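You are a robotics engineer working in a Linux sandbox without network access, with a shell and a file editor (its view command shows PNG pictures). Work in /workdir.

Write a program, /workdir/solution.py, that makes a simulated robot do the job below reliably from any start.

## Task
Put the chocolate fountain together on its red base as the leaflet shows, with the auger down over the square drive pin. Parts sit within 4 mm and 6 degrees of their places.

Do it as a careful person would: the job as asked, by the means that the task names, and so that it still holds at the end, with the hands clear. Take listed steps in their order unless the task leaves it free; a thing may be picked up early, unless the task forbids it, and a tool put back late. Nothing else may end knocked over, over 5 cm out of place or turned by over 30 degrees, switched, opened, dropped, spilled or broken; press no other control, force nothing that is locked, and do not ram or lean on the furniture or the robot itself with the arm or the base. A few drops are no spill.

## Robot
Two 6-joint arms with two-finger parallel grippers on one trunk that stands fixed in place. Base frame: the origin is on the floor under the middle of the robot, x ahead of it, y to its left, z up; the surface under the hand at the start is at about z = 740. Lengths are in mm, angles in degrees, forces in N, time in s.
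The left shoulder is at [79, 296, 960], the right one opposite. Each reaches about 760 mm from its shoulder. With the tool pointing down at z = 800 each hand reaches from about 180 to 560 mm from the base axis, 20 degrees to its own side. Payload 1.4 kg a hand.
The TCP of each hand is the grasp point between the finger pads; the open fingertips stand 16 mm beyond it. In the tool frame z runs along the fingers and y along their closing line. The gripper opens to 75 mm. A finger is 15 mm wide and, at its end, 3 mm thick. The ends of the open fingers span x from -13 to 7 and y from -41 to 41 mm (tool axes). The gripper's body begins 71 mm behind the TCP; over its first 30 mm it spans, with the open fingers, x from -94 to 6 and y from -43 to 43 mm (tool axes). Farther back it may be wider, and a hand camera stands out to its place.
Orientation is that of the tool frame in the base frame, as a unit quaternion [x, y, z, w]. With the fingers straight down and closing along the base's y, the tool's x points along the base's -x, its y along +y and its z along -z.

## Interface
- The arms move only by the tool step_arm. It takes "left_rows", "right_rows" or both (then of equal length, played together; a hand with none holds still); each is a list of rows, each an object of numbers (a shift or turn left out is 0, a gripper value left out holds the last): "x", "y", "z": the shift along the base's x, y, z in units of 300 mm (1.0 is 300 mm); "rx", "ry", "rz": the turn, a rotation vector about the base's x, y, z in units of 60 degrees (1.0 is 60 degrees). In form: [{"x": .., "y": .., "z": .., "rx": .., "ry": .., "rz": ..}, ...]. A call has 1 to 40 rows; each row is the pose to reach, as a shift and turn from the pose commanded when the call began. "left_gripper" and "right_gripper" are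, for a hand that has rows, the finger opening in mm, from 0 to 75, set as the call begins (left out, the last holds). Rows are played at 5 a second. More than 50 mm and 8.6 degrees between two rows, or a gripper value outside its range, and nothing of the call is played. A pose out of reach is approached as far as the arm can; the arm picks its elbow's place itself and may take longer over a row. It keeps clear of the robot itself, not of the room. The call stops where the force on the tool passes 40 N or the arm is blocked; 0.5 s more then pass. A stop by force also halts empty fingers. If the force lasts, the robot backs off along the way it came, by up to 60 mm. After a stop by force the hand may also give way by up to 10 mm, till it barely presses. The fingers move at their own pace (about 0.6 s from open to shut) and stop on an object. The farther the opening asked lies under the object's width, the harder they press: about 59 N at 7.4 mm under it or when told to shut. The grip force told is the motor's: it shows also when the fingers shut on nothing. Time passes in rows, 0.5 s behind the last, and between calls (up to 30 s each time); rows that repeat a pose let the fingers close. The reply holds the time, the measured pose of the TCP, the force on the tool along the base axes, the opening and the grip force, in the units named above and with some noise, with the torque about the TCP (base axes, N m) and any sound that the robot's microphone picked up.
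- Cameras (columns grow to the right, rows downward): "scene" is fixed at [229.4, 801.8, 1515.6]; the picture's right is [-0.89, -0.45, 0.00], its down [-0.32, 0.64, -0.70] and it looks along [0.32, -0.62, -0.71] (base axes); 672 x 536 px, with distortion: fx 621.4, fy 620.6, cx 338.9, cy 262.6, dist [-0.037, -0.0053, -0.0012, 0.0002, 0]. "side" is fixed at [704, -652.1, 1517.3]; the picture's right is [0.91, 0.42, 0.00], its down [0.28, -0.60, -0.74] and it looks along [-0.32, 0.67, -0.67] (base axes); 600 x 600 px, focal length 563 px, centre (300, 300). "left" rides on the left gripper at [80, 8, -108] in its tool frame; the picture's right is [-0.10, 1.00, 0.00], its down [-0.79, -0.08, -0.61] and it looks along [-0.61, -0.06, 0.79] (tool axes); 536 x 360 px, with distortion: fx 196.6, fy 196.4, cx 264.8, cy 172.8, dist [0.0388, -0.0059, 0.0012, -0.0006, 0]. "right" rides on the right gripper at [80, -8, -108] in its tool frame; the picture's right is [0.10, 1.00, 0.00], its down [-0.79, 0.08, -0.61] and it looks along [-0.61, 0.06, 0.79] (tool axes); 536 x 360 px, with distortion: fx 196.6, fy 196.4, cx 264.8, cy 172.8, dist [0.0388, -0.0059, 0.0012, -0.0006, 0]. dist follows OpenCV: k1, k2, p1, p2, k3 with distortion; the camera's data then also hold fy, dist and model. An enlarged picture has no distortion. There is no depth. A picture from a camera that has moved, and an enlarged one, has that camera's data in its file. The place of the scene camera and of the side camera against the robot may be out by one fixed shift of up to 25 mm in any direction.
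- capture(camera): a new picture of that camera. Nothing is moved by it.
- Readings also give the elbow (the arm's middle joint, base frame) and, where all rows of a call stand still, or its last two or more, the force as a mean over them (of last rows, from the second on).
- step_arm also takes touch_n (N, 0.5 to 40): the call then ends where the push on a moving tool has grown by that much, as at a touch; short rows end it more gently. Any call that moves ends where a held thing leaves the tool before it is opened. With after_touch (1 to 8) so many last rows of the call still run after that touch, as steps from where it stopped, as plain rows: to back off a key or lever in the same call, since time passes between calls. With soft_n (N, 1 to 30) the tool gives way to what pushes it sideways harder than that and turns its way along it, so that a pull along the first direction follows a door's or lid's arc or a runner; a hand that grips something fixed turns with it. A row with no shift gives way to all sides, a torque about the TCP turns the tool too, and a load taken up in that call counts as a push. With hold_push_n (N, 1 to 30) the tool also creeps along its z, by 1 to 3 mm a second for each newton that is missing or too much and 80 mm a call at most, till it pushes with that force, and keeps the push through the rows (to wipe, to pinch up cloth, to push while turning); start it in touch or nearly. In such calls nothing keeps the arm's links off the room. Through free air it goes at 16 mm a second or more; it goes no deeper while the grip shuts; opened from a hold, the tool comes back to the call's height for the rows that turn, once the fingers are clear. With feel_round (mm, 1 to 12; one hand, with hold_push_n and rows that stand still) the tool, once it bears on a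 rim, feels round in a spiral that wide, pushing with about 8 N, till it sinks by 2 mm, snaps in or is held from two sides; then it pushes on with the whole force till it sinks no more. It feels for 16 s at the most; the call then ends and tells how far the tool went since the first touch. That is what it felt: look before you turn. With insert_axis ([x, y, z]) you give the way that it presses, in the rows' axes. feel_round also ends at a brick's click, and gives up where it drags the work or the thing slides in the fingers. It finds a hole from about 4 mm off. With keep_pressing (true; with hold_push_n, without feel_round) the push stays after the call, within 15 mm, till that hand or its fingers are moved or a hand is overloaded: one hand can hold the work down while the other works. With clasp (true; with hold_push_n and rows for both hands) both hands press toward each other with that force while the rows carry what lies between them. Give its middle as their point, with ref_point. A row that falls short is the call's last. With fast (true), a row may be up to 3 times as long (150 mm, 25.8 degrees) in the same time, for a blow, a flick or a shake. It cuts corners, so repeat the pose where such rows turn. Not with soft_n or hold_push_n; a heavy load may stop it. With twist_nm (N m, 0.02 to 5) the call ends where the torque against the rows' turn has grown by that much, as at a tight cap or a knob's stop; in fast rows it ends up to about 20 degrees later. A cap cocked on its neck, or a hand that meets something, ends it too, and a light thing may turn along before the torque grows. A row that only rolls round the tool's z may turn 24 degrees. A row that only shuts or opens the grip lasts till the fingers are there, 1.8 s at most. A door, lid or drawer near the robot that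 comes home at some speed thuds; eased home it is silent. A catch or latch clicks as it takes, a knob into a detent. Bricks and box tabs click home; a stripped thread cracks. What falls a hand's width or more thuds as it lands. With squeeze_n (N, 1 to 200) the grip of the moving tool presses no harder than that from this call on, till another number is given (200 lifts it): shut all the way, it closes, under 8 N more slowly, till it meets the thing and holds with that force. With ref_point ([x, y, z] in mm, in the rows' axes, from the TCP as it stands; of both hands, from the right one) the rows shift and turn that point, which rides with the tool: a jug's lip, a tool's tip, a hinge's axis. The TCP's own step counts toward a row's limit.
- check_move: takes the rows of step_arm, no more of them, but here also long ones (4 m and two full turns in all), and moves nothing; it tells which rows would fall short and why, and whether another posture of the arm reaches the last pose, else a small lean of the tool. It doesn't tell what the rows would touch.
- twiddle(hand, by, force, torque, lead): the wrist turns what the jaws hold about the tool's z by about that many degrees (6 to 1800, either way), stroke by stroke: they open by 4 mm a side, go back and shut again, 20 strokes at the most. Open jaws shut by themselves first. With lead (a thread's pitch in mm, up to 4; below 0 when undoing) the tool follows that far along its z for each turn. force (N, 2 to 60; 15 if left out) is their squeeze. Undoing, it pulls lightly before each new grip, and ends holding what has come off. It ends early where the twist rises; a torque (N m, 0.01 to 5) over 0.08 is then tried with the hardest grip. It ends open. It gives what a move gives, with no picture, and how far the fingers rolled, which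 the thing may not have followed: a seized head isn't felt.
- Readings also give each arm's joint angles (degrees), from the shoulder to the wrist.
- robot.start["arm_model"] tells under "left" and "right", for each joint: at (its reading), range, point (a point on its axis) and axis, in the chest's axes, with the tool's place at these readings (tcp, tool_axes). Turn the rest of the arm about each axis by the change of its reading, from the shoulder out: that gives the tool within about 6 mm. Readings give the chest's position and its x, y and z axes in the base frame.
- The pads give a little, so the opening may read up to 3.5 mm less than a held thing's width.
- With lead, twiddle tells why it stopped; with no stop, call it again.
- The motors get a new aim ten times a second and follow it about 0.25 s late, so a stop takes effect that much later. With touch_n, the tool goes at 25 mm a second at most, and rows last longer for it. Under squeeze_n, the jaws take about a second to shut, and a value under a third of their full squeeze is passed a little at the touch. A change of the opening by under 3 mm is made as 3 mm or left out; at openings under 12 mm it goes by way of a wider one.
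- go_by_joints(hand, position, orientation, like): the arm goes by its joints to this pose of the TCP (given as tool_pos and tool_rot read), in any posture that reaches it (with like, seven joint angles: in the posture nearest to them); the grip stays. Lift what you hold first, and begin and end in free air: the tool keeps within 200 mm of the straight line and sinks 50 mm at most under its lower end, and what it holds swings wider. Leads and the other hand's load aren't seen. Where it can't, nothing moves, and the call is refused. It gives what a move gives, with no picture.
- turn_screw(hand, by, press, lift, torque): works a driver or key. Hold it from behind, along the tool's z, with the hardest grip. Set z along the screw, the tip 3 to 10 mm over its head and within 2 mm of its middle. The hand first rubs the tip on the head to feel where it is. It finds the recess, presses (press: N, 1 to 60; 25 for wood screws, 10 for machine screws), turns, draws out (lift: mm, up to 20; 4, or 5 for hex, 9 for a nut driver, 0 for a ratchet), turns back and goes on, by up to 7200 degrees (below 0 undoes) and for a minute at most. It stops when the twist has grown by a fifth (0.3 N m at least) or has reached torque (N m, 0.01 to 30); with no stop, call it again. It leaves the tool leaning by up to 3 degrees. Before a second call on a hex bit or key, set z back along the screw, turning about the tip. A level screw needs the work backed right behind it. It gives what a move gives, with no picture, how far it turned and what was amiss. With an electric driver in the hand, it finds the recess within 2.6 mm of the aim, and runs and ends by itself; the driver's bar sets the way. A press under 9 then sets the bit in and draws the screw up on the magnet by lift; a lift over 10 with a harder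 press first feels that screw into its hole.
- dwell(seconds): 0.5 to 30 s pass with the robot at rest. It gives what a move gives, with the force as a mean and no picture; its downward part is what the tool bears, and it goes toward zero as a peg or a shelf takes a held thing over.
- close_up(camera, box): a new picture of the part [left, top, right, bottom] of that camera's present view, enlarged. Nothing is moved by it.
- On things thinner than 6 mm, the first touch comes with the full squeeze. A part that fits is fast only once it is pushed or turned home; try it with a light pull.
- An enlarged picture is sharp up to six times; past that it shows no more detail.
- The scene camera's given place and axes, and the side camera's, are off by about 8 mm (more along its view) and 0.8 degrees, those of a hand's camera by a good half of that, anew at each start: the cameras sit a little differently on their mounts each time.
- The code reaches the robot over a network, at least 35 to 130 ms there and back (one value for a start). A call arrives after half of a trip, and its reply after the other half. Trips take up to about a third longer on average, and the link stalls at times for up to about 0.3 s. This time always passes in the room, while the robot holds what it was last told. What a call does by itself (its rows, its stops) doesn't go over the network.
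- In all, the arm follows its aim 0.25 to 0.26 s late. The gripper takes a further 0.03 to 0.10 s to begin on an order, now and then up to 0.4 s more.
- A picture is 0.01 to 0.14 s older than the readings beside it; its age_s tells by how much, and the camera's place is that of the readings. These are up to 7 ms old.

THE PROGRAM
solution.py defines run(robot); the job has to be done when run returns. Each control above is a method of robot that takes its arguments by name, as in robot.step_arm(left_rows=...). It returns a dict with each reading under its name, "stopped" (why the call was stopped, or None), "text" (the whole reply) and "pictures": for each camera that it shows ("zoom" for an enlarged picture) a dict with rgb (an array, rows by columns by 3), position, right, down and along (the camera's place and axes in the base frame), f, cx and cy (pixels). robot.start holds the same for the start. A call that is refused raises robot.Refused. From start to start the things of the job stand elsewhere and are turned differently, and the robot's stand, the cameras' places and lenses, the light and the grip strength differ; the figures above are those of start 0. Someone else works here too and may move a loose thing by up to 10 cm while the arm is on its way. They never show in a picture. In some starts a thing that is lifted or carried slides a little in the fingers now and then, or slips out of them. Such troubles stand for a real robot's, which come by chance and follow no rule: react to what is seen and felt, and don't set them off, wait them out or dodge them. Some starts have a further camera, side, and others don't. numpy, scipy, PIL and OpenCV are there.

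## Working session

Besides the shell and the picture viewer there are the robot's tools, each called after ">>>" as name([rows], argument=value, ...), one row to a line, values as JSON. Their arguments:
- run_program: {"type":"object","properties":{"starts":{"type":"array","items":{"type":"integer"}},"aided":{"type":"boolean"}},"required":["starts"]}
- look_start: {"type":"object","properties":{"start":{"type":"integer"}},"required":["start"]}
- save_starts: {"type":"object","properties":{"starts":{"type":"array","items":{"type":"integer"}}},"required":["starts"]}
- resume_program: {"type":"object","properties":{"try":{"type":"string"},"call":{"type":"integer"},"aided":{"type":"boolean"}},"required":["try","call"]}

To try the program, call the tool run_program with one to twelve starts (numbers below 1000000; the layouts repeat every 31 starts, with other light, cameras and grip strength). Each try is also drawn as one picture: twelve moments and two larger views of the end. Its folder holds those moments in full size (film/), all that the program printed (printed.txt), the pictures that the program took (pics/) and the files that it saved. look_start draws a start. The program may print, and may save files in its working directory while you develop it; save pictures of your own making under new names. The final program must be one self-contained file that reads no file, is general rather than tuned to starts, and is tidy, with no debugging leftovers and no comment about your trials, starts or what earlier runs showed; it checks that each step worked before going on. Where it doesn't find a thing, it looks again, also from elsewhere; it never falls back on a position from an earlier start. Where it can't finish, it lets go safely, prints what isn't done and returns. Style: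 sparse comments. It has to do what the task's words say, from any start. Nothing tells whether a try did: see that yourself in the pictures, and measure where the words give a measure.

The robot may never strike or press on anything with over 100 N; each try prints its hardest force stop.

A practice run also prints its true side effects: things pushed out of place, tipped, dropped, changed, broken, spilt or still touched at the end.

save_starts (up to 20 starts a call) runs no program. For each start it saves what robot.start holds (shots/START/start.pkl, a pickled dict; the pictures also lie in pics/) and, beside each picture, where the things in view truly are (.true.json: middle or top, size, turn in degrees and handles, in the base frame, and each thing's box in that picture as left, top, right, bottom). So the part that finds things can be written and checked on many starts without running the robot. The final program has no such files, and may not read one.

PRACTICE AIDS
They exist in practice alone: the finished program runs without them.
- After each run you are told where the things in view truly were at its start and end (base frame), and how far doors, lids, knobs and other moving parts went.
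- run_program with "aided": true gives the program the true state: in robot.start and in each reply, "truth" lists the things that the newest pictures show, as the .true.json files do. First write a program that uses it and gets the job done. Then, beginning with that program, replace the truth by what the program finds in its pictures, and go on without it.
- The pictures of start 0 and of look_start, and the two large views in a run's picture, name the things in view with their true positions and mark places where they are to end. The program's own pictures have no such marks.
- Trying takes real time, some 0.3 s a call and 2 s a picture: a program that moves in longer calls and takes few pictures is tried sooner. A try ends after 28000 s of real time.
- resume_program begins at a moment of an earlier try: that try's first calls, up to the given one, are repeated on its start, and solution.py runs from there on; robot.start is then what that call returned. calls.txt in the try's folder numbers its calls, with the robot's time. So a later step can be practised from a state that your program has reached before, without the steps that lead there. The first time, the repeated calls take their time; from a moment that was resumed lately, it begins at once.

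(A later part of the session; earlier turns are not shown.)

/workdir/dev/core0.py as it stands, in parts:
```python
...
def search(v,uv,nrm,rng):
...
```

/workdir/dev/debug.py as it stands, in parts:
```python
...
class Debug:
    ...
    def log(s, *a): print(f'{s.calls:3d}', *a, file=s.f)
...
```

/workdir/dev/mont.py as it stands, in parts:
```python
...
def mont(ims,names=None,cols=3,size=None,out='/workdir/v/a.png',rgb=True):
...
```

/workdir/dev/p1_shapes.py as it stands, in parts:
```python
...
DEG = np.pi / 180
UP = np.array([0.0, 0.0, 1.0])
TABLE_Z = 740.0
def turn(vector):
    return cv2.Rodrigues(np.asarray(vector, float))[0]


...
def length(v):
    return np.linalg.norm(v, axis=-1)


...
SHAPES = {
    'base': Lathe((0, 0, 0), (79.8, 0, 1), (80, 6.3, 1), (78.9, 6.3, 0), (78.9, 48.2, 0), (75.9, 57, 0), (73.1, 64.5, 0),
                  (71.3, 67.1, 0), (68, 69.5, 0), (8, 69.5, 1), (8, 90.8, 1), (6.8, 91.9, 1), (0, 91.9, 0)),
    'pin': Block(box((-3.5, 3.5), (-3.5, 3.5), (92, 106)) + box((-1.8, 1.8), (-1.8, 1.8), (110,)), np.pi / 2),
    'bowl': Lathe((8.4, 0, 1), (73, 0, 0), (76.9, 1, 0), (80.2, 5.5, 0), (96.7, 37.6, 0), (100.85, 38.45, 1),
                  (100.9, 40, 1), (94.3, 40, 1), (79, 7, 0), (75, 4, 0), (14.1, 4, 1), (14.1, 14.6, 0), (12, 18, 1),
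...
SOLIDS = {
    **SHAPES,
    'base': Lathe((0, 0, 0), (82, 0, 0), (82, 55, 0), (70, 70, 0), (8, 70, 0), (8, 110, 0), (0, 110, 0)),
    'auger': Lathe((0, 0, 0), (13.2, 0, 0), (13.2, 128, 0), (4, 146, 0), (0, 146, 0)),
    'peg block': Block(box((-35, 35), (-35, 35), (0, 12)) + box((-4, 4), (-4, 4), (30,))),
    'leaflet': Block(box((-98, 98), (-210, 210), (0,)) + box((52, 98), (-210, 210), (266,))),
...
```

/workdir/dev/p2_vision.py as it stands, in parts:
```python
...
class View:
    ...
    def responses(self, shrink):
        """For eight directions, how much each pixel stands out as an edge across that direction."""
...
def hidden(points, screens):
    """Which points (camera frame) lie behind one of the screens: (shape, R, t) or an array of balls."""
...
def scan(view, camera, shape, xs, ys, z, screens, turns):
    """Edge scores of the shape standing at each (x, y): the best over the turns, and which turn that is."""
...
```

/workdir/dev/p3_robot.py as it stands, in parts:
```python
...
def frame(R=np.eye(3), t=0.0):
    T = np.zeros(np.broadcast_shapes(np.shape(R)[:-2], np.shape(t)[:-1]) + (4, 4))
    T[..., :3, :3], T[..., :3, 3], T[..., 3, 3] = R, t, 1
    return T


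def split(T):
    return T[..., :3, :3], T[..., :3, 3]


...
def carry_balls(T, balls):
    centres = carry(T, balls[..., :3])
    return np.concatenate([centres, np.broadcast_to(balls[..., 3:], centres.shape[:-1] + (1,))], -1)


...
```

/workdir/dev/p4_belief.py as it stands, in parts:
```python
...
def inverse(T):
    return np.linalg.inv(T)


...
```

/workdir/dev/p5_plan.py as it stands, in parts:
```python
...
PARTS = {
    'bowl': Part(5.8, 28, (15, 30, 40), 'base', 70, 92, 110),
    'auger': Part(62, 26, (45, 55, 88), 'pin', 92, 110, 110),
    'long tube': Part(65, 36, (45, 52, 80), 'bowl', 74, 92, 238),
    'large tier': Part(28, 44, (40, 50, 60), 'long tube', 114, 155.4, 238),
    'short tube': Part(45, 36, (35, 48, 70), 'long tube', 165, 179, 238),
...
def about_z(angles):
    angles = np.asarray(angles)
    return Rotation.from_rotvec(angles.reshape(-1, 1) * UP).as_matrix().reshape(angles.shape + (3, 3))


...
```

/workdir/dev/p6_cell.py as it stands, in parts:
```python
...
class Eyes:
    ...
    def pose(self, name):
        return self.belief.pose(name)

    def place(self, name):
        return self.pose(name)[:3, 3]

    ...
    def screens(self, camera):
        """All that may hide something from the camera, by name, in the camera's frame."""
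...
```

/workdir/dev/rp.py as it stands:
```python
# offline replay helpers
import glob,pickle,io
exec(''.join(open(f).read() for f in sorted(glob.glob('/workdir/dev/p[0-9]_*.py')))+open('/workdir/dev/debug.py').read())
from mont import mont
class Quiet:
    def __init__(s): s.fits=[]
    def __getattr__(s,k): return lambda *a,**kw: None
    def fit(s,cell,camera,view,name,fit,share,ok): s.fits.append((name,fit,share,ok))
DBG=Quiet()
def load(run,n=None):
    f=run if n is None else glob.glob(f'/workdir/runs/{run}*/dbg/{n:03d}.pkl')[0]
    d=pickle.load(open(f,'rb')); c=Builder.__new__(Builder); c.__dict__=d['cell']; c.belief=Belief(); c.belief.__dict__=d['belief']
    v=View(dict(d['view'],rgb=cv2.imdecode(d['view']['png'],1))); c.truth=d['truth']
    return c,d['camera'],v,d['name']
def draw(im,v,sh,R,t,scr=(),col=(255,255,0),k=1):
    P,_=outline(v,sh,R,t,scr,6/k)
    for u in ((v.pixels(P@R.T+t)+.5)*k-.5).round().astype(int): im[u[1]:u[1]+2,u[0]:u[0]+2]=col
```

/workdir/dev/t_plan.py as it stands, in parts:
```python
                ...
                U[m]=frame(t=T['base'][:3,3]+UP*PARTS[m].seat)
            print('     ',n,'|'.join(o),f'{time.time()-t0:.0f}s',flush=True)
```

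```bash
cd /workdir/runs; grep -H DROP 013*/log.txt | sed 's/013_start//; s/.log.txt:[ 0-9]*DROP//; s/\.0//g' | sort -k2,3 | cut -c1-190; grep -n "TROUBLE" -B14 013_start23/log.txt | cut -c1-170 | head -60
```

```text
11 auger row 13 26 at [583. 215. 312.] base [409. 201.] [([532, 290, 752], 90, 154), ([532, 290, 752], 90, 154)] pic 83
2 auger row 16 21 at [450. 272. 230.] base [459. 263.] [([473, 282, 887], 0, -120), ([473, 282, 887], 0, -120)] pic 80
20 auger row 6 14 at [491. 335. 157.] base [400. 266.] [([507, 347, 813], 0, -110), ([507, 347, 813], 0, -110)] pic 107
22 auger row 3 17 at [602. 400. 134.] base [426. 266.] [([615, 402, 825], 0, -106), ([615, 402, 825], 0, -106)] pic 85
23 auger row 2 18 at [653. 374. 117.] base [478. 318.] [([653, 287, 752], 90, 113), ([653, 287, 752], 90, 113)] pic 120
24 auger row 2 18 at [595. 333.  97.] base [374. 182.] [([507, 313, 752], 90, 152), ([507, 313, 752], 90, 152)] pic 97
26 auger row 8 15 at [631. 252. 159.] base [533. 229.] [([661, 251, 813], 0, -124), ([661, 251, 813], 0, -124)] pic 85
29 auger row 1 17 at [669. 382.  92.] base [506. 218.] [([683, 364, 825], 0, -125), ([683, 364, 825], 0, -125)] pic 86
30 auger row 14 17 at [480. 194. 152.] base [454. 170.] [([466, 150, 826], 90, 131), ([466, 150, 826], 90, 131)] pic 108
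9 auger row 2 17 at [470. 429. 110.] base [347. 220.] [([471, 442, 825], 0, -96), ([471, 442, 825], 0, -96)] pic 96
20 crown row 24 26 at [412. 255. 268.] base [400. 266.] [([423, 239, 829], 0, 82), ([423, 239, 829], 0, 82)] pic 96
22 crown row 8 18 at [393. 128. 155.] base [426. 266.] [([450, 153, 755], 0, -100), ([450, 153, 755], 0, -100)] pic 74
23 crown row 19 28 at [447. 152. 276.] base [478. 318.] [([305, 257, 755], 0, 161), ([305, 257, 755], 0, 161)] pic 109
24 crown row 1 21 at [688. 230.  70.] base [374. 182.] [([707, 224, 755], 0, 144), ([707, 224, 755], 0, 144)] pic 86
26 crown row 1 22 at [548. -85.  53.] base [533. 229.] [([547, -140, 765], 75, -178), ([547, -140, 765], 75, -178)] pic 74
29 crown row 10 30 at [492. -87. 127.] base [505. 218.] [([359, -82, 755], 180, -88), ([359, -82, 755], 180, -88)] pic 75
30 crown row 6 18 at [530.  14. 141.] base [454. 170.] [([638, 47, 755], 0, 159), ([638, 47, 755], 0, 159)] pic 97
9 crown row 2 17 at [496.  65.  84.] base [347. 220.] [([494, 65, 755], 0, -173), ([494, 65, 755], 0, -173)] pic 85
11 large tier row 4 19 at [396. -31. 124.] base [409. 200.] [([384, -29, 760], 0, -89), ([384, -29, 760], 0, -89)] pic 66
2 large tier row 4 18 at [354.  55. 121.] base [458. 263.] [([352, 35, 760], 0, -90), ([352, 35, 760], 0, -90)] pic 63
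20 large tier row 3 20 at [443.  14. 111.] base [400. 266.] [([446, 27, 760], 0, -14), ([446, 27, 760], 0, -14)] pic 85
22 large tier row 12 20 at [473. 163. 204.] base [425. 266.] [([492, 33, 764], 167, 76), ([492, 33, 764], 167, 76)] pic 63
24 large tier row 8 19 at [368.  -9. 189.] base [374. 182.] [([379, 10, 760], 0, -82), ([379, 10, 760], 0, -82)] pic 75
26 large tier row 5 19 at [423.   7. 160.] base [532. 229.] [([426, 13, 760], 0, -72), ([426, 13, 760], 0, -72)] pic 63
29 large tier row 7 18 at [480.  41. 178.] base [505. 218.] [([476, 15, 760], 0, -89), ([476, 15, 760], 0, -89)] pic 64
30 large tier row 1 19 at [396. -85.  68.] base [454. 170.] [([398, -91, 760], 0, -77), ([398, -91, 760], 0, -77)] pic 86
9 large tier row 9 21 at [366.  24. 172.] base [348. 220.] [([327, 10, 760], 0, -61), ([327, 10, 760], 0, -61)] pic 74
11 long tube row 3 24 at [574. 379. 122.] base [409. 201.] [([511, 424, 761], 86, 43), ([511, 424, 761], 86, 43)] pic 105
2 long tube row 4 21 at [655. 300. 146.] base [458. 264.] [([625, 374, 761], 86, -158), ([625, 374, 761], 86, -158)] pic 102
20 long tube row 6 21 at [573. 402. 113.] base [400. 266.] [([663, 428, 761], 86, 100), ([663, 428, 761], 86, 100)] pic 129
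22 long tube row 6 16 at [562. 297. 147.] base [426. 266.] [([574, 242, 761], 86, 8), ([574, 242, 761], 86, 8)] pic 107
24 long tube row 1 18 at [548. -39.  69.] base [374. 182.] [([494, -57, 761], 86, -105), ([494, -57, 761], 86, -105)] pic 119
26 long tube row 1 16 at [527. 397.  75.] base [533. 229.] [([596, 437, 761], 86, -53), ([596, 437, 761], 86, -53)] pic 107
29 long tube row 4 18 at [723. 270. 119.] base [506. 219.] [([763, 115, 795], 180, 168), ([763, 115, 795], 180, 168)] pic 108
30 long tube row 5 23 at [621. 379. 100.] base [454. 170.] [([690, 488, 761], 86, -32), ([690, 488, 761], 86, -32)] pic 130
9 long tube row 2 23 at [469. 503.  69.] base [347. 220.] [([401, 523, 761], 86, 95), ([401, 523, 761], 86, 95)] pic 114
11 short tube row 5 22 at [576. 292. 152.] base [409. 201.] [([623, 264, 762], 90, 64), ([623, 264, 762], 90, 64)] pic 94
2 short tube row 4 19 at [360. 388. 148.] base [459. 264.] [([322, 464, 762], 90, 32), ([322, 464, 762], 90, 32)] pic 91
20 short tube row 1 18 at [642. 369.  60.] base [400. 266.] [([504, 84, 761], 90, 65), ([504, 84, 761], 90, 65)] pic 118
22 short tube row 2 17 at [626. 198.  90.] base [425. 265.] [([645, 280, 762], 90, -79), ([645, 280, 762], 90, -79)] pic 96
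23 short tube row 6 22 at [374. 123. 189.] base [478. 318.] [([370, 68, 762], 90, -173), ([370, 68, 762], 90, -173)] pic 131
24 short tube row 2 16 at [557. 201. 104.] base [374. 182.] [([524, 252, 762], 90, -148), ([524, 252, 762], 90, -148)] pic 108
26 short tube row 2 17 at [363. 139.  82.] base [533. 229.] [([629, 34, 22], 90, 173), ([629, 34, 22], 90, 173)] pic 96
29 short tube row 6 23 at [582. -23. 108.] base [506. 219.] [([548, -138, 762], 90, 18), ([548, -138, 762], 90, 18)] pic 97
30 short tube row 3 17 at [594.  69. 102.] base [454. 170.] [([582, 134, 762], 90, 176), ([582, 134, 762], 90, 176)] pic 119
11 small tier row 7 24 at [498. -65. 150.] base [409. 200.] [([512, -89, 774], 21, -152), ([512, -89, 774], 21, -152)] pic 55
2 small tier row 17 24 at [433. 157. 217.] base [458. 263.] [([423, -59, 758], 180, -134), ([423, -59, 758], 180, -134)] pic 52
20 small tier row 1 25 at [334. -92.  61.] base [400. 266.] [([332, -122, 758], 0, 91), ([332, -122, 758], 0, 91)] pic 74
22 small tier row 21 27 at [460. 197. 234.] base [425. 266.] [([487, 118, 758], 180, -78), ([487, 118, 758], 180, -78)] pic 52
23 small tier row 14 27 at [481. 114. 173.] base [478. 318.] [([473, 100, 778], 26, 166), ([473, 100, 778], 26, 166)] pic 94
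24 small tier row 6 25 at [ 463. -126.  105.] base [374. 182.] [([479, -134, 758], 0, -53), ([479, -134, 758], 0, -53)] pic 64
26 small tier row 4 24 at [428. -85.  89.] base [533. 229.] [([427, -112, 758], 0, -20), ([427, -112, 758], 0, -20)] pic 52
29 small tier row 1 23 at [ 412. -117.   57.] base [505. 218.] [([411, -138, 758], 0, -95), ([411, -138, 758], 0, -95)] pic 53
30 small tier row 3 29 at [ 439. -268.   71.] base [454. 170.] [([434, -280, 758], 0, -174), ([434, -280, 758], 0, -174)] pic 75
9 small tier row 4 23 at [416. -50.  90.] base [348. 220.] [([414, -69, 758], 0, -2), ([414, -69, 758], 0, -2)] pic 63
95- 70 inhand [29.2  0.  49.6] tilt [34.7  0. ] spin -15.9
96- 71  mv l 2r [ 0. -0. 12.] err [ -0.3   0.  -10.7] [-0.1  0.1  0.1] F [ 5 -3  1] st [-46.2  15.9 -24.3] op 34.2
97- 72    TRUE short tube [522.0, 221.0, 779.0] [740.0, 818.0] tilt 2 yaw 120.0
98- 72  mv l 2r [ 0.3 -0.  12. ] err [ -8.9  -3.5 -10.5] [-1.4  2.  -0.4] F [ 6 -3 -1] st [-37.3  19.4 -13.8] op 34.2
99- 73  mv l 2r [ 9.   3.5 11.8] err [ -9.5  -3.8 -10.7] [-1.3  2.3 -0. ] F [ 4 -4 -3] st [-27.8  23.2  -3.1] op 34.2
100- 74    TRUE base [479.0, 314.0, 795.0] [740.0, 850.0] tilt 0 yaw 176.0
101- 74    TRUE short tube [516.0, 221.0, 785.0] [746.0, 825.0] tilt 3 yaw 121.0
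102- 74  mv l 2r [ 9.5  3.8 11.9] err [-11.8  -4.4  -5.2] [-0.7  2.7 -0.2] F [ 5 -6 -5] st [-16.1  27.6   2.1] op 34.2
103- 75    TRUE short tube [518.0, 223.0, 794.0] [754.0, 833.0] tilt 3 yaw 121.0
104- 75  mv l 3r [11.8  4.4 12. ] err [-9.6 -2.  -3.8] [-0.2  2.2 -0.1] F [ 2 -5 -3] st [-6.5 29.6  5.9] op 34.2
105- 76    TRUE short tube [525.0, 226.0, 806.0] [767.0, 844.0] tilt 1 yaw 121.0
106- 76  mv l 2r [ 9.6  2.  12.1] err [-3.   1.  -0.3] [0.3 0.5 0.1] F [ 0 -5 -3] st [-3.5 28.5  6.2] op 34.2
107- 77    TRUE short tube [529.0, 228.0, 818.0] [780.0, 856.0] tilt 0 yaw 121.0
108- 77  mv l 2r [ 3.1 -1.  12. ] err [-0.1  2.3  0.2] [ 0.5 -0.2  0. ] F [ 0 -3 -2] st [-3.4 26.2  6. ] op 34.2
109: 77 TROUBLE the left hand does not come up 
--
394-276  mv l 18r [-240.3  345.7   66.7] err [ 1.6 -0.4  0.5] [ 0.5 -0.   0.1] F [2 1 2] st [2.  0.7 4.6] op 75.0
395-278 pic 91 scene x1.0 
396-279 pic 92 side x1.0 
397-281 pic 93 scene x1.0 
398-282 pic 94 side x1.0 
399-282 DROP small tier row 14 27 at [481. 114. 173.] base [478. 318.] [([473.0, 100.0, 778.0], 26, 166.0), ([473.0, 100.0, 778.0], 26, 166.0)] pic 94
400-285 pic 95 scene x1.0 bo81/95/s1n1 ba55/62/s0n0 le71/88/s2n1 au76/100/s0n0 lati52/91/s1n0 lotu57/100/s0n0 pebl77/91/s0n0 shtu50/82/s0n0 cr59/78/s0n0
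401-285 pic 96 side x1.0 le88/93/s2n2 bo86/97/s1n1 ba58/64/s0n0 lati61/100/s1n0 au79/100/s0n0 lotu66/100/s0n0 pebl81/93/s0n0 shtu71/100/s0n0 cr63/100/s0n0
402-285  route l 21 gap 24 slack 17
403-286  mv l 21r [ 188.5 -359.5 -197.4] err [-0.1  0.7  5.1] [-0.  -0.2  0.1] F [0 0 1] st [ 2.2  0.6 -0.4] op 75.0
404-288 pic 97 left x1.0 shtu68/72/s1n15 lati40/85/s1n5 le65/89/s3n6 cr58/98/s1n3
405-290 pic 98 left x2.9 shtu69/20/s1n9 !lati31/85/s1n7 le55/18/s2n3
406-291  mv l 5r [0. 0. 0.] err [-1.  -0.   1.1] [ 0.  -0.   0.1] F [ 0 -1  1] st [ 2.3  0.3 -0.2] op 75.0
407-292  mv l 1r [ 1.3 -2.1 -6.4] err [-1.6  0.4 -2.6] [-0.1  0.3  0.1] F [-2  0  1] st [ 4.  -0.1  2.4] op 75.0
408:292 TROUBLE the large tier is not where it was 
--
542-410 pic 135 left x2.4 lotu80/100/s1n9 pebl81/25/s1n2
543-411  mv l 4r [ 56.3  26.1 -39. ] err [-1.7  0.4 -0.4] [ 0.3  0.1 -0. ] F [-2 -1  1] st [ 5.1 -0.6  3.1] op 75.0
544-413 pic 136 left x1.7 lotu77/100/s2n10 pebl55/42/s2n3
545-414  mv l 1r [ 2.2 -1.  -5.3] err [0.5 0.6 1.4] [ 0.1  0.2 -0.1] F [0 0 0] st [ 4.7 -0.8  3. ] op 75.0
546-415  mv l 1r [-0.5 -0.5 -6.4] err [0.9 1.  2. ] [ 0.1 -0.2 -0.1] F [-1  0  1] st [ 3.9 -1.9  1. ] op 75.0
547-416  mv l 1r [-0.9 -1.  -2. ] err [ 1.2 -0.1  1.2] [ 0. -0.  0.] F [1 0 0] st [ 2.7 -1.8 -0.1] op 75.0
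548-417  mv l 1r [-1.2  0.1  0. ] err [ 0.2 -0.7 -1.3] [-0.  0. -0.] F [0 0 0] st [ 2.6 -1.1  1.2] op 75.0
549-419 pic 137 left x1.7 lotu78/100/s3n9 pebl51/43/s2n3
550-420  mv l 1r [ 0.5 -0.2  1.5] err [-0.5  0.4 -0.2] [ 0.1 -0.  -0. ] F [ 0  1 -1] st [ 3.2 -1.2  2.6] op 75.0
551-420 grip miss [ 0.3  0.5 -0.1]
552-421    TRUE long tube [562.0, 522.0, 793.0] [740.0, 845.0] tilt 1 yaw 158.0
553-421  mv l 5r [ 0.  0. -0.] err [-1.3 -0.6 -1.9] [-0.3  0.7  0.3] F [ 0 -1  0] st [ 4.5 -0.6  4.5] op 41.2
554-422  mv l 5r [0. 0. 0.] err [-0.2 -0.4 -0.1] [ 0.1 -0.3 -0. ] F [0 0 0] st [ 4.7 -0.2  4.6] op 75.0
555-423  mv l 4r [-52.9 -23.9  52.2] err [2.8 0.2 0.7] [-0.2  0.1 -0.2] F [ 1  1 -2] st [ 1.8 -0.4  3.9] op 75.0
556:423 TROUBLE the long tube is not between the fingers 
```

```bash
cd /workdir/runs; sed -n '40,96p;110,135p' 013_start23/log.txt | cut -c1-190; grep -n "TROUBLE" -B4 -A14 013_start9/log.txt | cut -c1-170
```

```text
 24 pic 17 side x1.0 ba79/100/s1n12 bo73/100/s4n7 lati79/100/s2n4 au75/100/s1n3 lotu61/100/s1n1 pebl81/96/s1n3 shtu71/100/s0n1
 25 candidate side leaflet [700. -20.] 0.73 True 1
 25 pic 18 side x1.6 le73/100/s4n23
 26 candidate side small tier [ 332. -120.] 0.87 True 1
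 26 pic 19 side x5.5 smti87/100/s2n15
 27 candidate side crown [326.  12.] 0.74 True 1
 27 pic 20 side x6.0 cr74/100/s2n13
 30 pic 21 scene x1.0 bo88/100/s1n3 ba67/100/s2n1 le66/88/s3n4 au75/100/s1n1 lati60/100/s1n0 lotu58/100/s0n0 pebl77/91/s1n2 !smti31/18/s0n0 shtu70/100/s0n0 cr42/46/s0n0
 30 pic 22 side x1.0 le88/93/s2n6 ba77/100/s1n1 bo75/100/s2n2 lati79/100/s0n1 au78/100/s1n1 smti75/100/s0n0 lotu62/100/s0n0 pebl81/93/s0n1 shtu71/100/s0n0 cr60/100/s0n0
 30 STATE found cpu 19 auger [-12.5  23.5  -0.3] yaw -96.8; base [-13.5  24.2   0.2]; bowl [-12.1  26.9  -0.1]; crown [-15.4  24.1   0. ]; large tier [-15.4  23.   -0. ]; leaflet [693  -8 74
 30  route r 23 gap 66 slack 17
 31  mv r 23r [149.8 486.1 -81.3] err [-1.3  1.6  1.1] [ 0.5 -0.2 -0.3] F [-1  0  0] st [ 1.7 -2.1 -1.6] op 75.0
 33 pic 23 right x1.0 !le76/46/s1n19 lati65/100/s1n15 ba70/89/s2n6 bo60/72/s1n3 au64/100/s0n1 cr80/25/s1n3 shtu59/100/s1n1 pebl78/91/s0n1
 33 STATE calibrated cpu 20 auger [-6.7 14.5 -0.3] yaw -96.2; base [-7.5 14.6  0.3]; bowl [-6.7 17.4 -0.1]; crown [-8.8 14.2 -0. ]; large tier [-9.  13.5 -0. ]; leaflet [-28.7  14.5   0.1] y
 33  route r 24 gap 62 slack 16
 34  mv r 24r [-144.7 -501.9   85.8] err [ 4.  -2.8 -1.4] [-0.1  0.1  0.3] F [1 0 0] st [-2.5  1.1  0.1] op 75.0
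 34  route l 12 gap 66 slack 12
 35  mv l 12r [  41.5 -146.4  -81. ] err [-1.7  1.2  0.4] [-0.3 -0.   0.3] F [2 0 1] st [-0.2 -1.3 -1. ] op 75.0
 37 pic 24 left x1.0 ba77/100/s2n14 bo65/70/s2n8 lati58/85/s0n2 le73/35/s4n2 lotu63/100/s0n1 shtu60/79/s0n0 smti66/100/s1n2 !pebl73/57/s0n0 cr64/100/s0n1
 37 STATE calibrated cpu 22 auger [-2.   7.6 -0.3] yaw -96.2; base [-2.6  7.5  0.4]; bowl [-1.9 10.1 -0.2]; crown [-3.9  7.4 -0. ]; large tier [-4.   6.7  0. ]; leaflet [-23.6   8.2  -0. ] y
 37 ===== bowl None
 37 relay? short tube -11.3 -0.6 left
 37  route l 15 gap 29 slack 15
 38    TRUE base [481.0, 312.0, 795.0] [740.0, 850.0] tilt 0 yaw 178.0
 38  mv l 15r [ 196.5 -135.5  -98. ] err [-1.3  1.1  1.1] [-0.  -0.  -0.4] F [-2  0  0] st [ 1.  -2.6 -1.4] op 75.0
 40 pic 25 left x1.0 !ba9/49/s1n11 lati74/72/s1n14 le81/45/s3n6 shtu69/100/s1n4 lotu49/100/s0n3 !pebl24/75/s1n0
 42 pic 26 left x3.4 shtu72/100/s2n10 pebl39/46/s1n3
 43  mv l 4r [ 59.8  19.4 -38. ] err [ 2.  -2.2  1.9] [ 0.1 -0.2 -0.1] F [-2  0  1] st [-0.4  1.3 -2.2] op 75.0
 45 pic 27 left x2.2 shtu71/100/s4n12 !pebl8/64/s1n2
 46  mv l 1r [-2.4  5.7 -8.2] err [ 5.7 -2.7  5.7] [-0.2 -0.9 -0.3] F [ 0 -1  2] st [-6.   4.5 -7.6] op 75.0
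 47  mv l 1r [-5.7  2.7 -5.7] err [ 6.  -2.6  5.4] [-0.4 -1.5 -0. ] F [ 2 -2  2] st [-12.    7.1 -13. ] op 75.0
 48  mv l 1r [-6.   2.6 -5.4] err [ 5.7 -2.5  4.7] [-0.4 -1.6 -0.4] F [ 4 -3  2] st [-17.7   9.6 -17.8] op 74.8
 49  mv l 1r [-5.7  2.5 -4.7] err [ 5.5 -2.3  4.1] [-0.6 -1.4 -0.3] F [ 0 -2  3] st [-23.2  11.9 -21.9] op 74.8
 50  mv l 1r [-5.6  2.3  0. ] err [ 5.2 -2.2  0.7] [-0.3 -1.   0. ] F [ 3 -3  3] st [-28.4  14.1 -22.6] op 74.8
 51  mv l 1r [-5.1  2.2 -0.3] err [ 4.5 -2.  -0.4] [-0.7 -1.1 -0.2] F [ 3 -2  0] st [-32.9  16.1 -22.2] op 74.8
 52  mv l 1r [-4.6  2.   0. ] err [ 4.4 -1.8  1. ] [-0.2 -0.9 -0.1] F [ 6 -4  1] st [-37.3  17.9 -23.1] op 74.5
 53  mv l 1r [-4.4  1.8  0. ] err [ 3.9 -1.5  0.4] [-0.2 -0.7 -0.1] F [ 6 -3 -1] st [-41.3  19.5 -23.5] op 74.5
 54  mv l 1r [ -3.8   1.5 -10.5] err [ 3.4 -1.3  8.4] [-0.6 -1.5 -0.2] F [ 2 -3  4] st [-44.7  20.8 -31.9] op 74.5
 55  mv l 1r [-3.4  1.3 -8.4] err [ 3.5 -0.9  7.1] [ 0.1 -0.5  0. ] F [ 1 -4  6] st [-48.2  21.6 -39.1] op 74.5
 56  mv l 1r [-3.6  0.9 -7.1] err [ 4.4 -1.4  5.4] [ 0.3 -0.8 -0. ] F [ 3 -3  9] st [-52.6  23.  -44.5] op 74.5
 57  mv l 1r [-4.4  1.4 -5.4] err [ 9.4 -5.7  7.5] [-0.8 -1.9 -0.5] F [ 0 -1  0] st [-62.   28.7 -52. ] op 75.0 STOP stopped in row 1 (left hand): the force on the tool changed by as much as
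 59 pic 28 left x2.1 shtu71/100/s1n13 !pebl8/70/s0n2
 60  mv l 1r [-7.8  6.  -6.1] err [ 6.5 -4.   6.1] [-0.5 -1.5 -0.3] F [-1  0  0] st [-4.8  4.2 -4.6] op 75.0
 61  mv l 1r [-6.5  4.  -6.1] err [ 6.4 -3.5  5.9] [-0.5 -1.3 -0.4] F [ 1 -3  1] st [-11.2   7.8 -10.5] op 74.8
 62  mv l 1r [-6.4  3.5 -5.9] err [ 6.5 -3.6  5.5] [-0.6 -1.5 -0.2] F [ 0 -2  3] st [-17.7  11.4 -16.1] op 74.8
 63  mv l 1r [-6.5  3.6 -5.5] err [ 6.5 -3.1  5.4] [-0.5 -1.5 -0.2] F [ 3 -4  4] st [-24.2  14.6 -21.5] op 74.8
 64  mv l 1r [-6.5  3.1 -5.4] err [ 5.9 -2.9  4.9] [-0.6 -1.3 -0.2] F [ 2 -3  4] st [-30.2  17.5 -26.4] op 74.5
 65  mv l 1r [-6.   3.  -4.8] err [ 5.8 -2.9  5.3] [-0.2 -1.1 -0.3] F [ 3 -4  6] st [-36.   20.4 -31.7] op 74.5
 66  mv l 1r [-5.7  2.8 -5.4] err [ 5.6 -2.3  4.4] [-0.5 -1.8 -0.1] F [ 1 -4  8] st [-41.6  22.7 -36.1] op 74.5
 67  mv l 1r [-5.6  2.3 -4.4] err [ 4.6 -1.8  3.5] [-0.3 -1.  -0.2] F [-1 -5  8] st [-46.2  24.6 -39.6] op 74.5
 68  mv l 1r [-4.7  1.9 -3.4] err [ 4.7 -1.8  3.9] [-0.2 -0.9 -0.2] F [ 3 -5  9] st [-50.9  26.3 -43.5] op 74.5
 69  mv l 1r [-4.7  1.8  0. ] err [ 4.  -1.7  0.3] [-0.1 -1.  -0.1] F [ 5 -6  8] st [-55.   28.  -43.8] op 74.5
 69 grip miss [-5.2 -2.8 -1.4]
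 70    TRUE short tube [532.0, 225.0, 778.0] [740.0, 816.0] tilt 0 yaw 121.0
 70  mv l 5r [-0. -0. -0.] err [-8.4 12.1 -8.8] [1.2 2.3 1.5] F [ 2 -2  8] st [-46.6  15.9 -35. ] op 34.2
 70 inhand [29.2  0.  49.6] tilt [34.7  0. ] spin -15.9
 71  mv l 2r [ 0. -0. 12.] err [ -0.3   0.  -10.7] [-0.1  0.1  0.1] F [ 5 -3  1] st [-46.2  15.9 -24.3] op 34.2
 80 pic 29 scene x1.0 bo89/100/s1n2 le63/71/s3n1 au75/100/s0n1 lati63/55/s0n0 lotu60/100/s0n0 pebl74/91/s0n1 shtu48/61/s2n3 smti51/79/s1n1 cr62/100/s0n0
 80 pic 30 side x1.0 le88/93/s3n5 !ba5/51/s0n0 bo78/86/s1n1 lati77/100/s1n1 au75/100/s1n1 smti77/100/s0n0 lotu65/100/s0n0 pebl79/93/s0n1 shtu41/62/s1n2 cr62/100/s0n0
 80 ===== bowl left
 80 set down short tube (array([520., 450., 740.]), np.float64(-0.44358751619985615)) -0.5
 80  route l 13 gap 33 slack 48
 81    TRUE short tube [510.0, 477.0, 806.0] [765.0, 846.0] tilt 6 yaw 133.0
 81  mv l 13r [ -5.8 220.2  -8.2] err [-10.9  28.2  -3. ] [5.1 4.2 2.4] F [ 1  1 -1] st [ 7.4 -2.1  9. ] op 34.2
 83 pic 31 left x2.1 !bo89/17/s2n11 shtu68/93/s2n17 au73/25/s2n9 lotu69/26/s1n7 pebl77/49/s2n4
 83 inhand [31.9 -0.2 49.7] tilt [34.9  0.1] spin -15.9
 87 pic 32 left x1.0 bo80/32/s1n5 shtu67/93/s1n4 au69/100/s1n3 lotu69/26/s0n1 pebl91/95/s1n2
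 87 pic 33 scene x6.0 lotu73/83/s2n8 shtu72/53/s2n10
 87 pic 34 side x6.0 bo67/27/s2n6 lotu74/92/s2n7 shtu71/56/s2n7
 88    TRUE short tube [520.0, 451.0, 791.0] [752.0, 829.0] tilt 0 yaw 132.0
 88  mv l 2r [  9.5 -28.2 -14.8] err [-1.   2.7  1.1] [ 0.3 -0.   0.2] F [1 1 0] st [ 8.6 -4.2  8.5] op 34.2
 89    TRUE short tube [521.0, 447.0, 791.0] [753.0, 829.0] tilt 0 yaw 132.0
 89  mv l 1r [ 1.1 -3.  -0. ] err [ 0.2 -0.9 -0.2] [-0.1 -0.  -0. ] F [ 0  0 -1] st [ 8.4 -3.4  8.6] op 34.2
 90  mv l 1r [-0.3  1.   0. ] err [ 0.2 -0.6 -0. ] [-0.  0.  0.] F [ 0  1 -1] st [ 8.2 -2.8  8.7] op 34.2
 91  mv l 1r [-0.2  0.6  0. ] err [-0.1 -0.2 -0.1] [-0.  -0.   0.1] F [ 0  0 -1] st [ 8.3 -2.7  8.8] op 34.2
 92    TRUE short tube [525.0, 448.0, 789.0] [751.0, 828.0] tilt 1 yaw 131.0
 92  mv l 1r [ 0.1  0.5 -6.3] err [2.8 0.5 5. ] [ 0.6 -0.8 -0. ] F [0 2 0] st [ 5.6 -3.2  3.8] op 34.2
 92   off [ 3.6  1.1 11.5] rot [ 0.6 -0.8 -0. ] sd [1.34, 1.03, 0.78] lag 1.8
 93    TRUE short tube [522.0, 446.0, 781.0] [743.0, 819.0] tilt 0 yaw 131.0
 93  mv l 1r [-0.7 -0.5 -5.7] err [-1.9 -0.4 -2.8] [-0.2  0.4 -0.1] F [-1  0  0] st [ 7.4 -2.8  6.5] op 34.2
 93   off [ 0.  -0.6  2.9] rot [-0.2  0.2 -0.1] sd [1.36, 1.06, 0.82] lag -1.3
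 94  mv l 1r [-0.2  0.4 -2.5] err [0.5 0.  2. ] [-0.2  0.   0. ] F [0 0 0] st [ 7.  -2.8  4.5] op 34.2
 94   off [ 0.5 -0.2  2.4] rot [-0.2  0.   0. ] sd [1.37, 1.07, 0.84] lag 0.9
374-283 inhand [44.4 -0.1 39.5] tilt [54.9  0.1] spin -22.8
375-284    TRUE short tube [593.0, 100.0, 767.0] [740.0, 793.0] tilt 93 yaw 3.0
376-284    TRUE crown [489.0, 70.0, 755.0] [740.0, 771.0] tilt 0 yaw -169.0
377-284  mv r 15r [-113.9  220.6  170.2] err [ 73.7 -99.9 -75.5] [  0.8  -0.8 -13.9] F [-2 -1 -1] st [-68.9 102.7  84.8] op 0.0 STOP stopped in row 8 (right hand): the he
378:285 TROUBLE row 1 steps farther than a row can; nothing moved Traceback (most recent call last):
379-  File "solution.py", line 1921, in attempt
380-    step(*arguments)
381-    ~~~~^^^^^^^^^^^^
382-  File "solution.py", line 2031, in one
383-    self.play(hand, route[row:row + 2], **{hand + '_gripper': self.opening[hand] + 8})
384-    ~~~~~~~~~^^^^^^^^^^^^^^^^^^^^^^^^^^^^^^^^^^^^^^^^^^^^^^^^^^^^^^^^^^^^^^^^^^^^^^^^^
385-  File "solution.py", line 1339, in play
386-    reply = self.robot.step_arm(**{f'{hand}_rows': rows}, **options)
387-  File "solution.py", line 1966, in call
388-    r = s.note(getattr(robot, k)(**kw))
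389-               ~~~~~~~~~~~~~~~~~^^^^^^
392-           ~~~~~~~~~~~~^^
```

```bash
cd /workdir/dev; python3 - <<'E'
import cv2
from mont import mont
ims=[cv2.imread(f'../runs/013_start{s}/dbg/{n:03d}.jpg') for s,n in ((22,106),(22,107),(30,129),(30,130))]
mont(ims,['22 scene','22 side','30 scene','30 side'],cols=2,size=(672,560),rgb=False)
E
```

```text
(no output)
```

View /workdir/v/a.png

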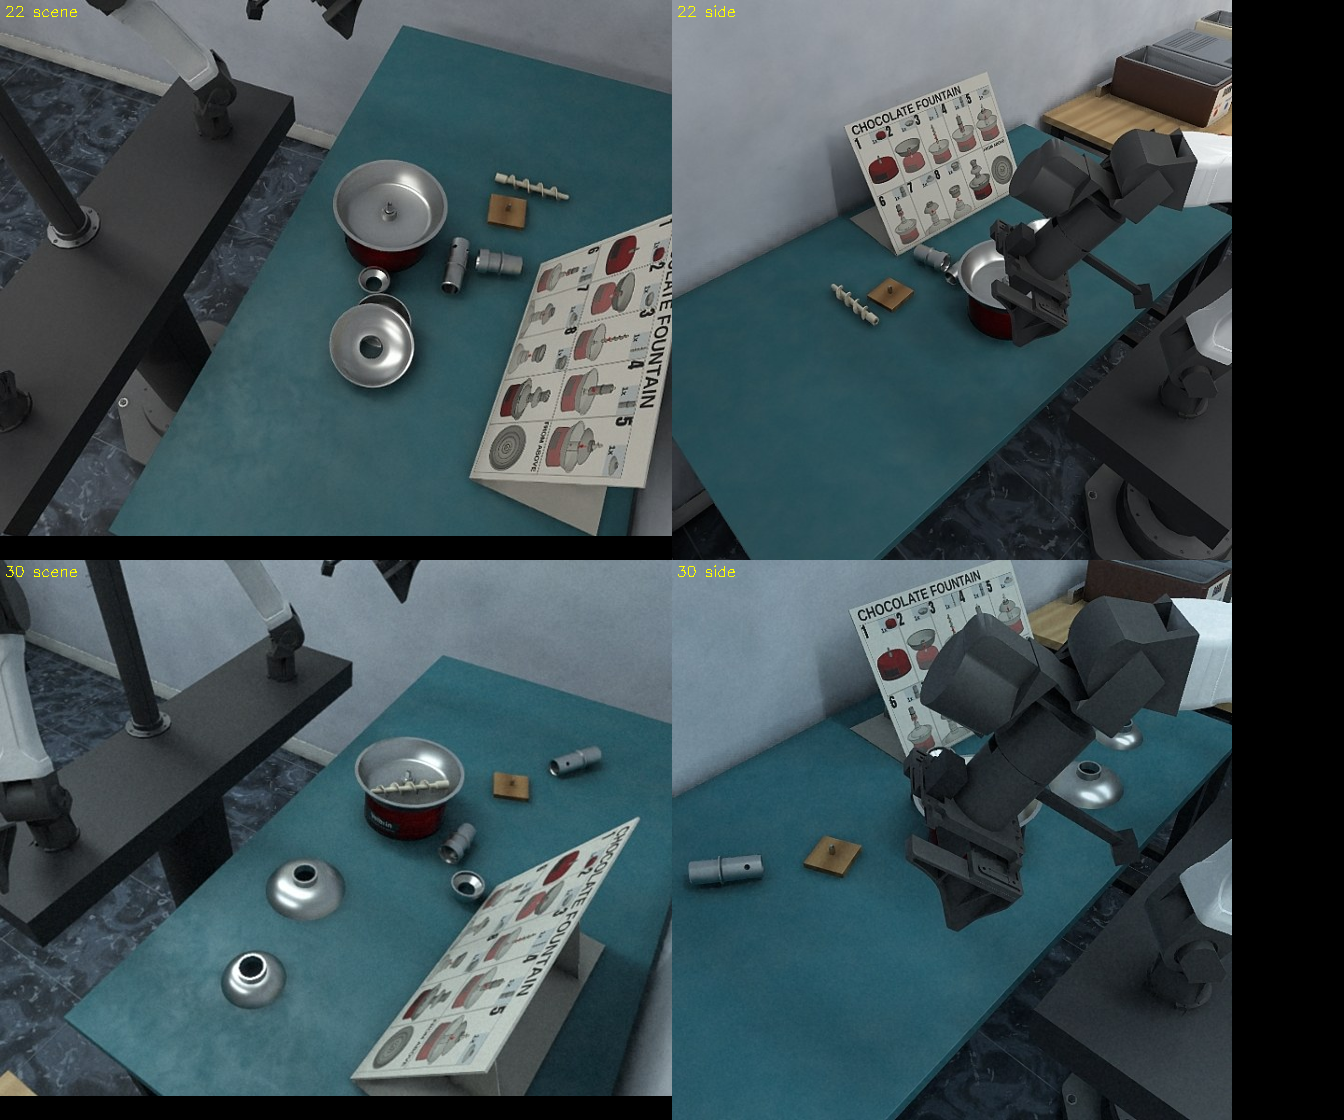

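```bash
cd /workdir/dev; cat > t_lie.py <<'E'
from rp import *
import re,sys,time,ast
LIE={'auger':90,'long tube':86.2,'short tube':90,'crown':74.7}
def resting(name, degrees):
    r, z = SOLIDS[name].line.T; a = degrees * DEG
    return frame(turn([0, a, 0]), UP * (r * np.sin(a) - z * np.cos(a)).max())
step=float(sys.argv[1]); ystep=float(sys.argv[2]); nsp=int(sys.argv[3])
for f in sorted(glob.glob('../runs/013*/log.txt')):
    for l in open(f):
        m=re.search(r'DROP (.*) row .*\] (\[\(.*\)\]) pic (\d+)',l)
        if not m: continue
        name,(c,tilt,yaw),n=m[1],ast.literal_eval(m[2])[1],int(m[3])
        if name not in LIE or not 60<tilt<120 or not 740<c[2]<770 or (len(sys.argv)>4 and name[0] not in sys.argv[4]): continue
        for k in (n-1,n):
            cell,cam,view,_=load(f.replace('log.txt',f'dbg/{k:03d}.pkl')); t0=time.time()
            shape,eye=SHAPES[name],cell.pose(cam+' camera'); rest=resting(name,LIE[name])
            turns=(about_z(np.arange(0,360,ystep)*DEG)[:,None]@rest[:3,:3]@about_z(np.unique(np.arange(nsp)*shape.period/nsp))).reshape(-1,3,3)
            xs,ys=np.arange(max(170,c[0]-250),c[0]+250,step),np.arange(c[1]-250,c[1]+250,step)
            scr=[s for o,g in cell.screens(cam).items() for s in g]
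            score,which=scan(view,split(eye),shape,xs,ys,TABLE_Z+rest[2,3],scr,turns)
            pk=np.argwhere((score==cv2.dilate(score,np.ones((11,11))))&(score>0.05))
            F=sorted([(score[i,j],frame(turns[which[i,j]],[xs[i],ys[j],TABLE_Z+rest[2,3]])) for i,j in pk],key=lambda c:-c[0])[:4]
            off=cell.place('base')[:2]-cell.truth['base']['centre'][:2]
            print(f.split('/')[2][9:],name,cam,f'{time.time()-t0:.0f}s','yaw',yaw,' | '.join(f"{s:.2f} d{length((T[:3,:3]@shape.middle+T[:3,3])[:2]-c[:2]-off):.0f} y{np.arctan2(T[1,2],T[0,2])/DEG:.0f}" for s,T in F),flush=True)
E
python3 t_lie.py 4 6 3
```

```text
11 auger scene 7s yaw 154.0 0.18 d14 y66 | 0.16 d39 y-120 | 0.13 d60 y60 | 0.10 d143 y-96
11 auger side 8s yaw 154.0 0.17 d11 y-120 | 0.17 d10 y60 | 0.12 d68 y72 | 0.12 d308 y-18
11 short tube scene 2s yaw 64.0 0.17 d205 y96 | 0.16 d209 y-84 | 0.15 d241 y96 | 0.15 d144 y-162
11 short tube side 2s yaw 64.0 0.18 d3 y-24 | 0.14 d156 y-54 | 0.13 d41 y156 | 0.13 d146 y-138
11 long tube scene 2s yaw 43.0 0.16 d1 y138 | 0.15 d110 y-54 | 0.15 d304 y-54 | 0.14 d304 y-6
11 long tube side 3s yaw 43.0 0.16 d12 y138 | 0.14 d342 y-84 | 0.13 d61 y-42 | 0.13 d262 y66
2 short tube scene 2s yaw 32.0 0.15 d160 y-150 | 0.13 d5 y126 | 0.13 d193 y-168 | 0.13 d266 y-168
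2 short tube side 3s yaw 32.0 0.15 d44 y120 | 0.15 d188 y-138 | 0.14 d197 y-138 | 0.14 d3 y120
2 long tube scene 2s yaw -158.0 0.15 d2 y120 | 0.14 d264 y108 | 0.13 d42 y6 | 0.13 d106 y-174
2 long tube side 3s yaw -158.0 0.21 d3 y114 | 0.21 d307 y-90 | 0.18 d288 y-156 | 0.17 d289 y-132
20 short tube scene 3s yaw 65.0 0.19 d83 y132 | 0.17 d82 y-48 | 0.17 d101 y90 | 0.16 d102 y30
20 short tube side 2s yaw 65.0 0.15 d130 y-90 | 0.15 d65 y-126 | 0.15 d231 y-162 | 0.15 d43 y-120
20 long tube scene 3s yaw 100.0 0.21 d154 y-168 | 0.16 d5 y18 | 0.16 d286 y-108 | 0.15 d236 y-174
20 long tube side 2s yaw 100.0 0.18 d222 y-144 | 0.18 d5 y6 | 0.15 d165 y-96 | 0.15 d14 y-162
22 short tube scene 2s yaw -79.0 0.16 d137 y-84 | 0.16 d3 y6 | 0.16 d242 y72 | 0.15 d279 y-108
22 short tube side 2s yaw -79.0 0.14 d57 y-36 | 0.14 d50 y54 | 0.14 d254 y-102 | 0.13 d211 y-120
22 long tube scene 2s yaw 8.0 0.18 d208 y-168 | 0.17 d143 y6 | 0.16 d20 y6 | 0.16 d212 y-174
22 long tube side 2s yaw 8.0 0.22 d237 y168 | 0.17 d237 y0 | 0.16 d57 y-156 | 0.16 d182 y-102
23 auger scene 10s yaw 113.0 0.17 d3 y-156 | 0.16 d7 y24 | 0.15 d35 y-162 | 0.12 d51 y-102
23 auger side 9s yaw 113.0 0.22 d5 y-156 | 0.18 d29 y24 | 0.18 d2 y24 | 0.12 d52 y-162
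23 short tube scene 2s yaw -173.0 0.18 d110 y-48 | 0.15 d113 y138 | 0.15 d128 y-168 | 0.15 d94 y30
23 short tube side 3s yaw -173.0 0.17 d95 y108 | 0.16 d209 y6 | 0.15 d208 y-168 | 0.15 d152 y66
24 auger scene 10s yaw 152.0 0.21 d3 y60 | 0.21 d4 y-120 | 0.14 d50 y66 | 0.14 d49 y-120
24 auger side 8s yaw 152.0 0.18 d42 y-120 | 0.17 d7 y66 | 0.16 d6 y-114 | 0.12 d101 y-114
24 short tube scene 3s yaw -148.0 0.18 d77 y-156 | 0.17 d188 y90 | 0.16 d55 y30 | 0.16 d210 y0
24 short tube side 2s yaw -148.0 0.17 d302 y-96 | 0.16 d271 y-174 | 0.16 d37 y-162 | 0.15 d285 y-6
24 long tube scene 2s yaw -105.0 0.20 d90 y-66 | 0.20 d87 y126 | 0.20 d99 y84 | 0.20 d137 y102
24 long tube side 2s yaw -105.0 0.21 d152 y-72 | 0.17 d13 y174 | 0.17 d59 y-6 | 0.17 d187 y-12
26 crown scene 3s yaw -178.0 0.21 d184 y30 | 0.17 d214 y18 | 0.17 d126 y138 | 0.17 d3 y-90
26 crown side 2s yaw -178.0 0.28 d290 y180 | 0.27 d262 y180 | 0.27 d321 y180 | 0.26 d120 y78
26 long tube scene 2s yaw -53.0 0.18 d38 y-42 | 0.17 d45 y150 | 0.16 d281 y180 | 0.16 d56 y180
26 long tube side 3s yaw -53.0 0.19 d237 y-168 | 0.15 d232 y138 | 0.14 d4 y-144 | 0.13 d251 y-174
29 short tube scene 2s yaw 18.0 0.20 d139 y-84 | 0.19 d152 y-120 | 0.18 d196 y-102 | 0.18 d143 y96
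29 short tube side 2s yaw 18.0 0.15 d157 y60 | 0.14 d174 y-84 | 0.14 d201 y-90 | 0.14 d185 y-84
30 short tube scene 2s yaw 176.0 0.15 d305 y180 | 0.14 d204 y18 | 0.14 d285 y132 | 0.14 d1 y90
30 short tube side 2s yaw 176.0 0.14 d299 y84 | 0.14 d302 y-90 | 0.13 d247 y-126 | 0.13 d320 y-72
30 long tube scene 2s yaw -32.0 0.22 d7 y54 | 0.18 d210 y18 | 0.16 d52 y-78 | 0.16 d20 y-114
30 long tube side 2s yaw -32.0 0.19 d2 y54 | 0.10 d294 y-132 | 0.10 d63 y60 | 0.09 d292 y-132
9 long tube scene 1s yaw 95.0 0.26 d230 y156 | 0.22 d216 y156 | 0.16 d170 y-138 | 0.16 d258 y150
9 long tube side 2s yaw 95.0 0.19 d128 y162 | 0.17 d116 y-42 | 0.17 d266 y-168 | 0.15 d105 y6
```

```bash
cd /workdir/dev; python3 - <<'E'
s=open('t_lie.py').read()
s=s.replace("""            score,which=scan(""","""            off=cell.place('base')[:2]-cell.truth['base']['centre'][:2]
            others=np.array([np.r_[np.array(t['centre'])+np.r_[off,0],SHAPES[o].size] for o,t in cell.truth.items() if o in PARTS and o!=name and o not in cell.known]).reshape(-1,4)
            blank(view,eye,scr+[carry_balls(inverse(eye),others)],TABLE_Z+10); scr=[]
            score,which=scan(""")
s=s.replace("step=float(sys","""def blank(view,eye,screens,z):
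    u,v=np.meshgrid(*[np.arange(1.5,n,4) for n in view.size])
    rays=np.dstack([(np.dstack([u,v])-view.centre)/view.f,1+0*u]).reshape(-1,3)
    pts=rays*((z-eye[2,3])/np.minimum(rays@eye[2,:3],-0.05))[:,None]
    free=cv2.erode(1-hidden(pts,screens).reshape(u.shape).astype(np.float32),np.ones((3,3)))
    for k in (1,2,3,4):
        m=view.responses(k); view.cache[k]=m*cv2.resize(free,m.shape[:0:-1])
step=float(sys""")
open('t_lie.py','w').write(s)
E
python3 t_lie.py 5 10 2
```

```text
  File "/workdir/dev/t_lie.py", line 14
    step=float(sys.argv[1]); ydef blank(view,eye,screens,z):
                                  ^^^^^
SyntaxError: invalid syntax
```

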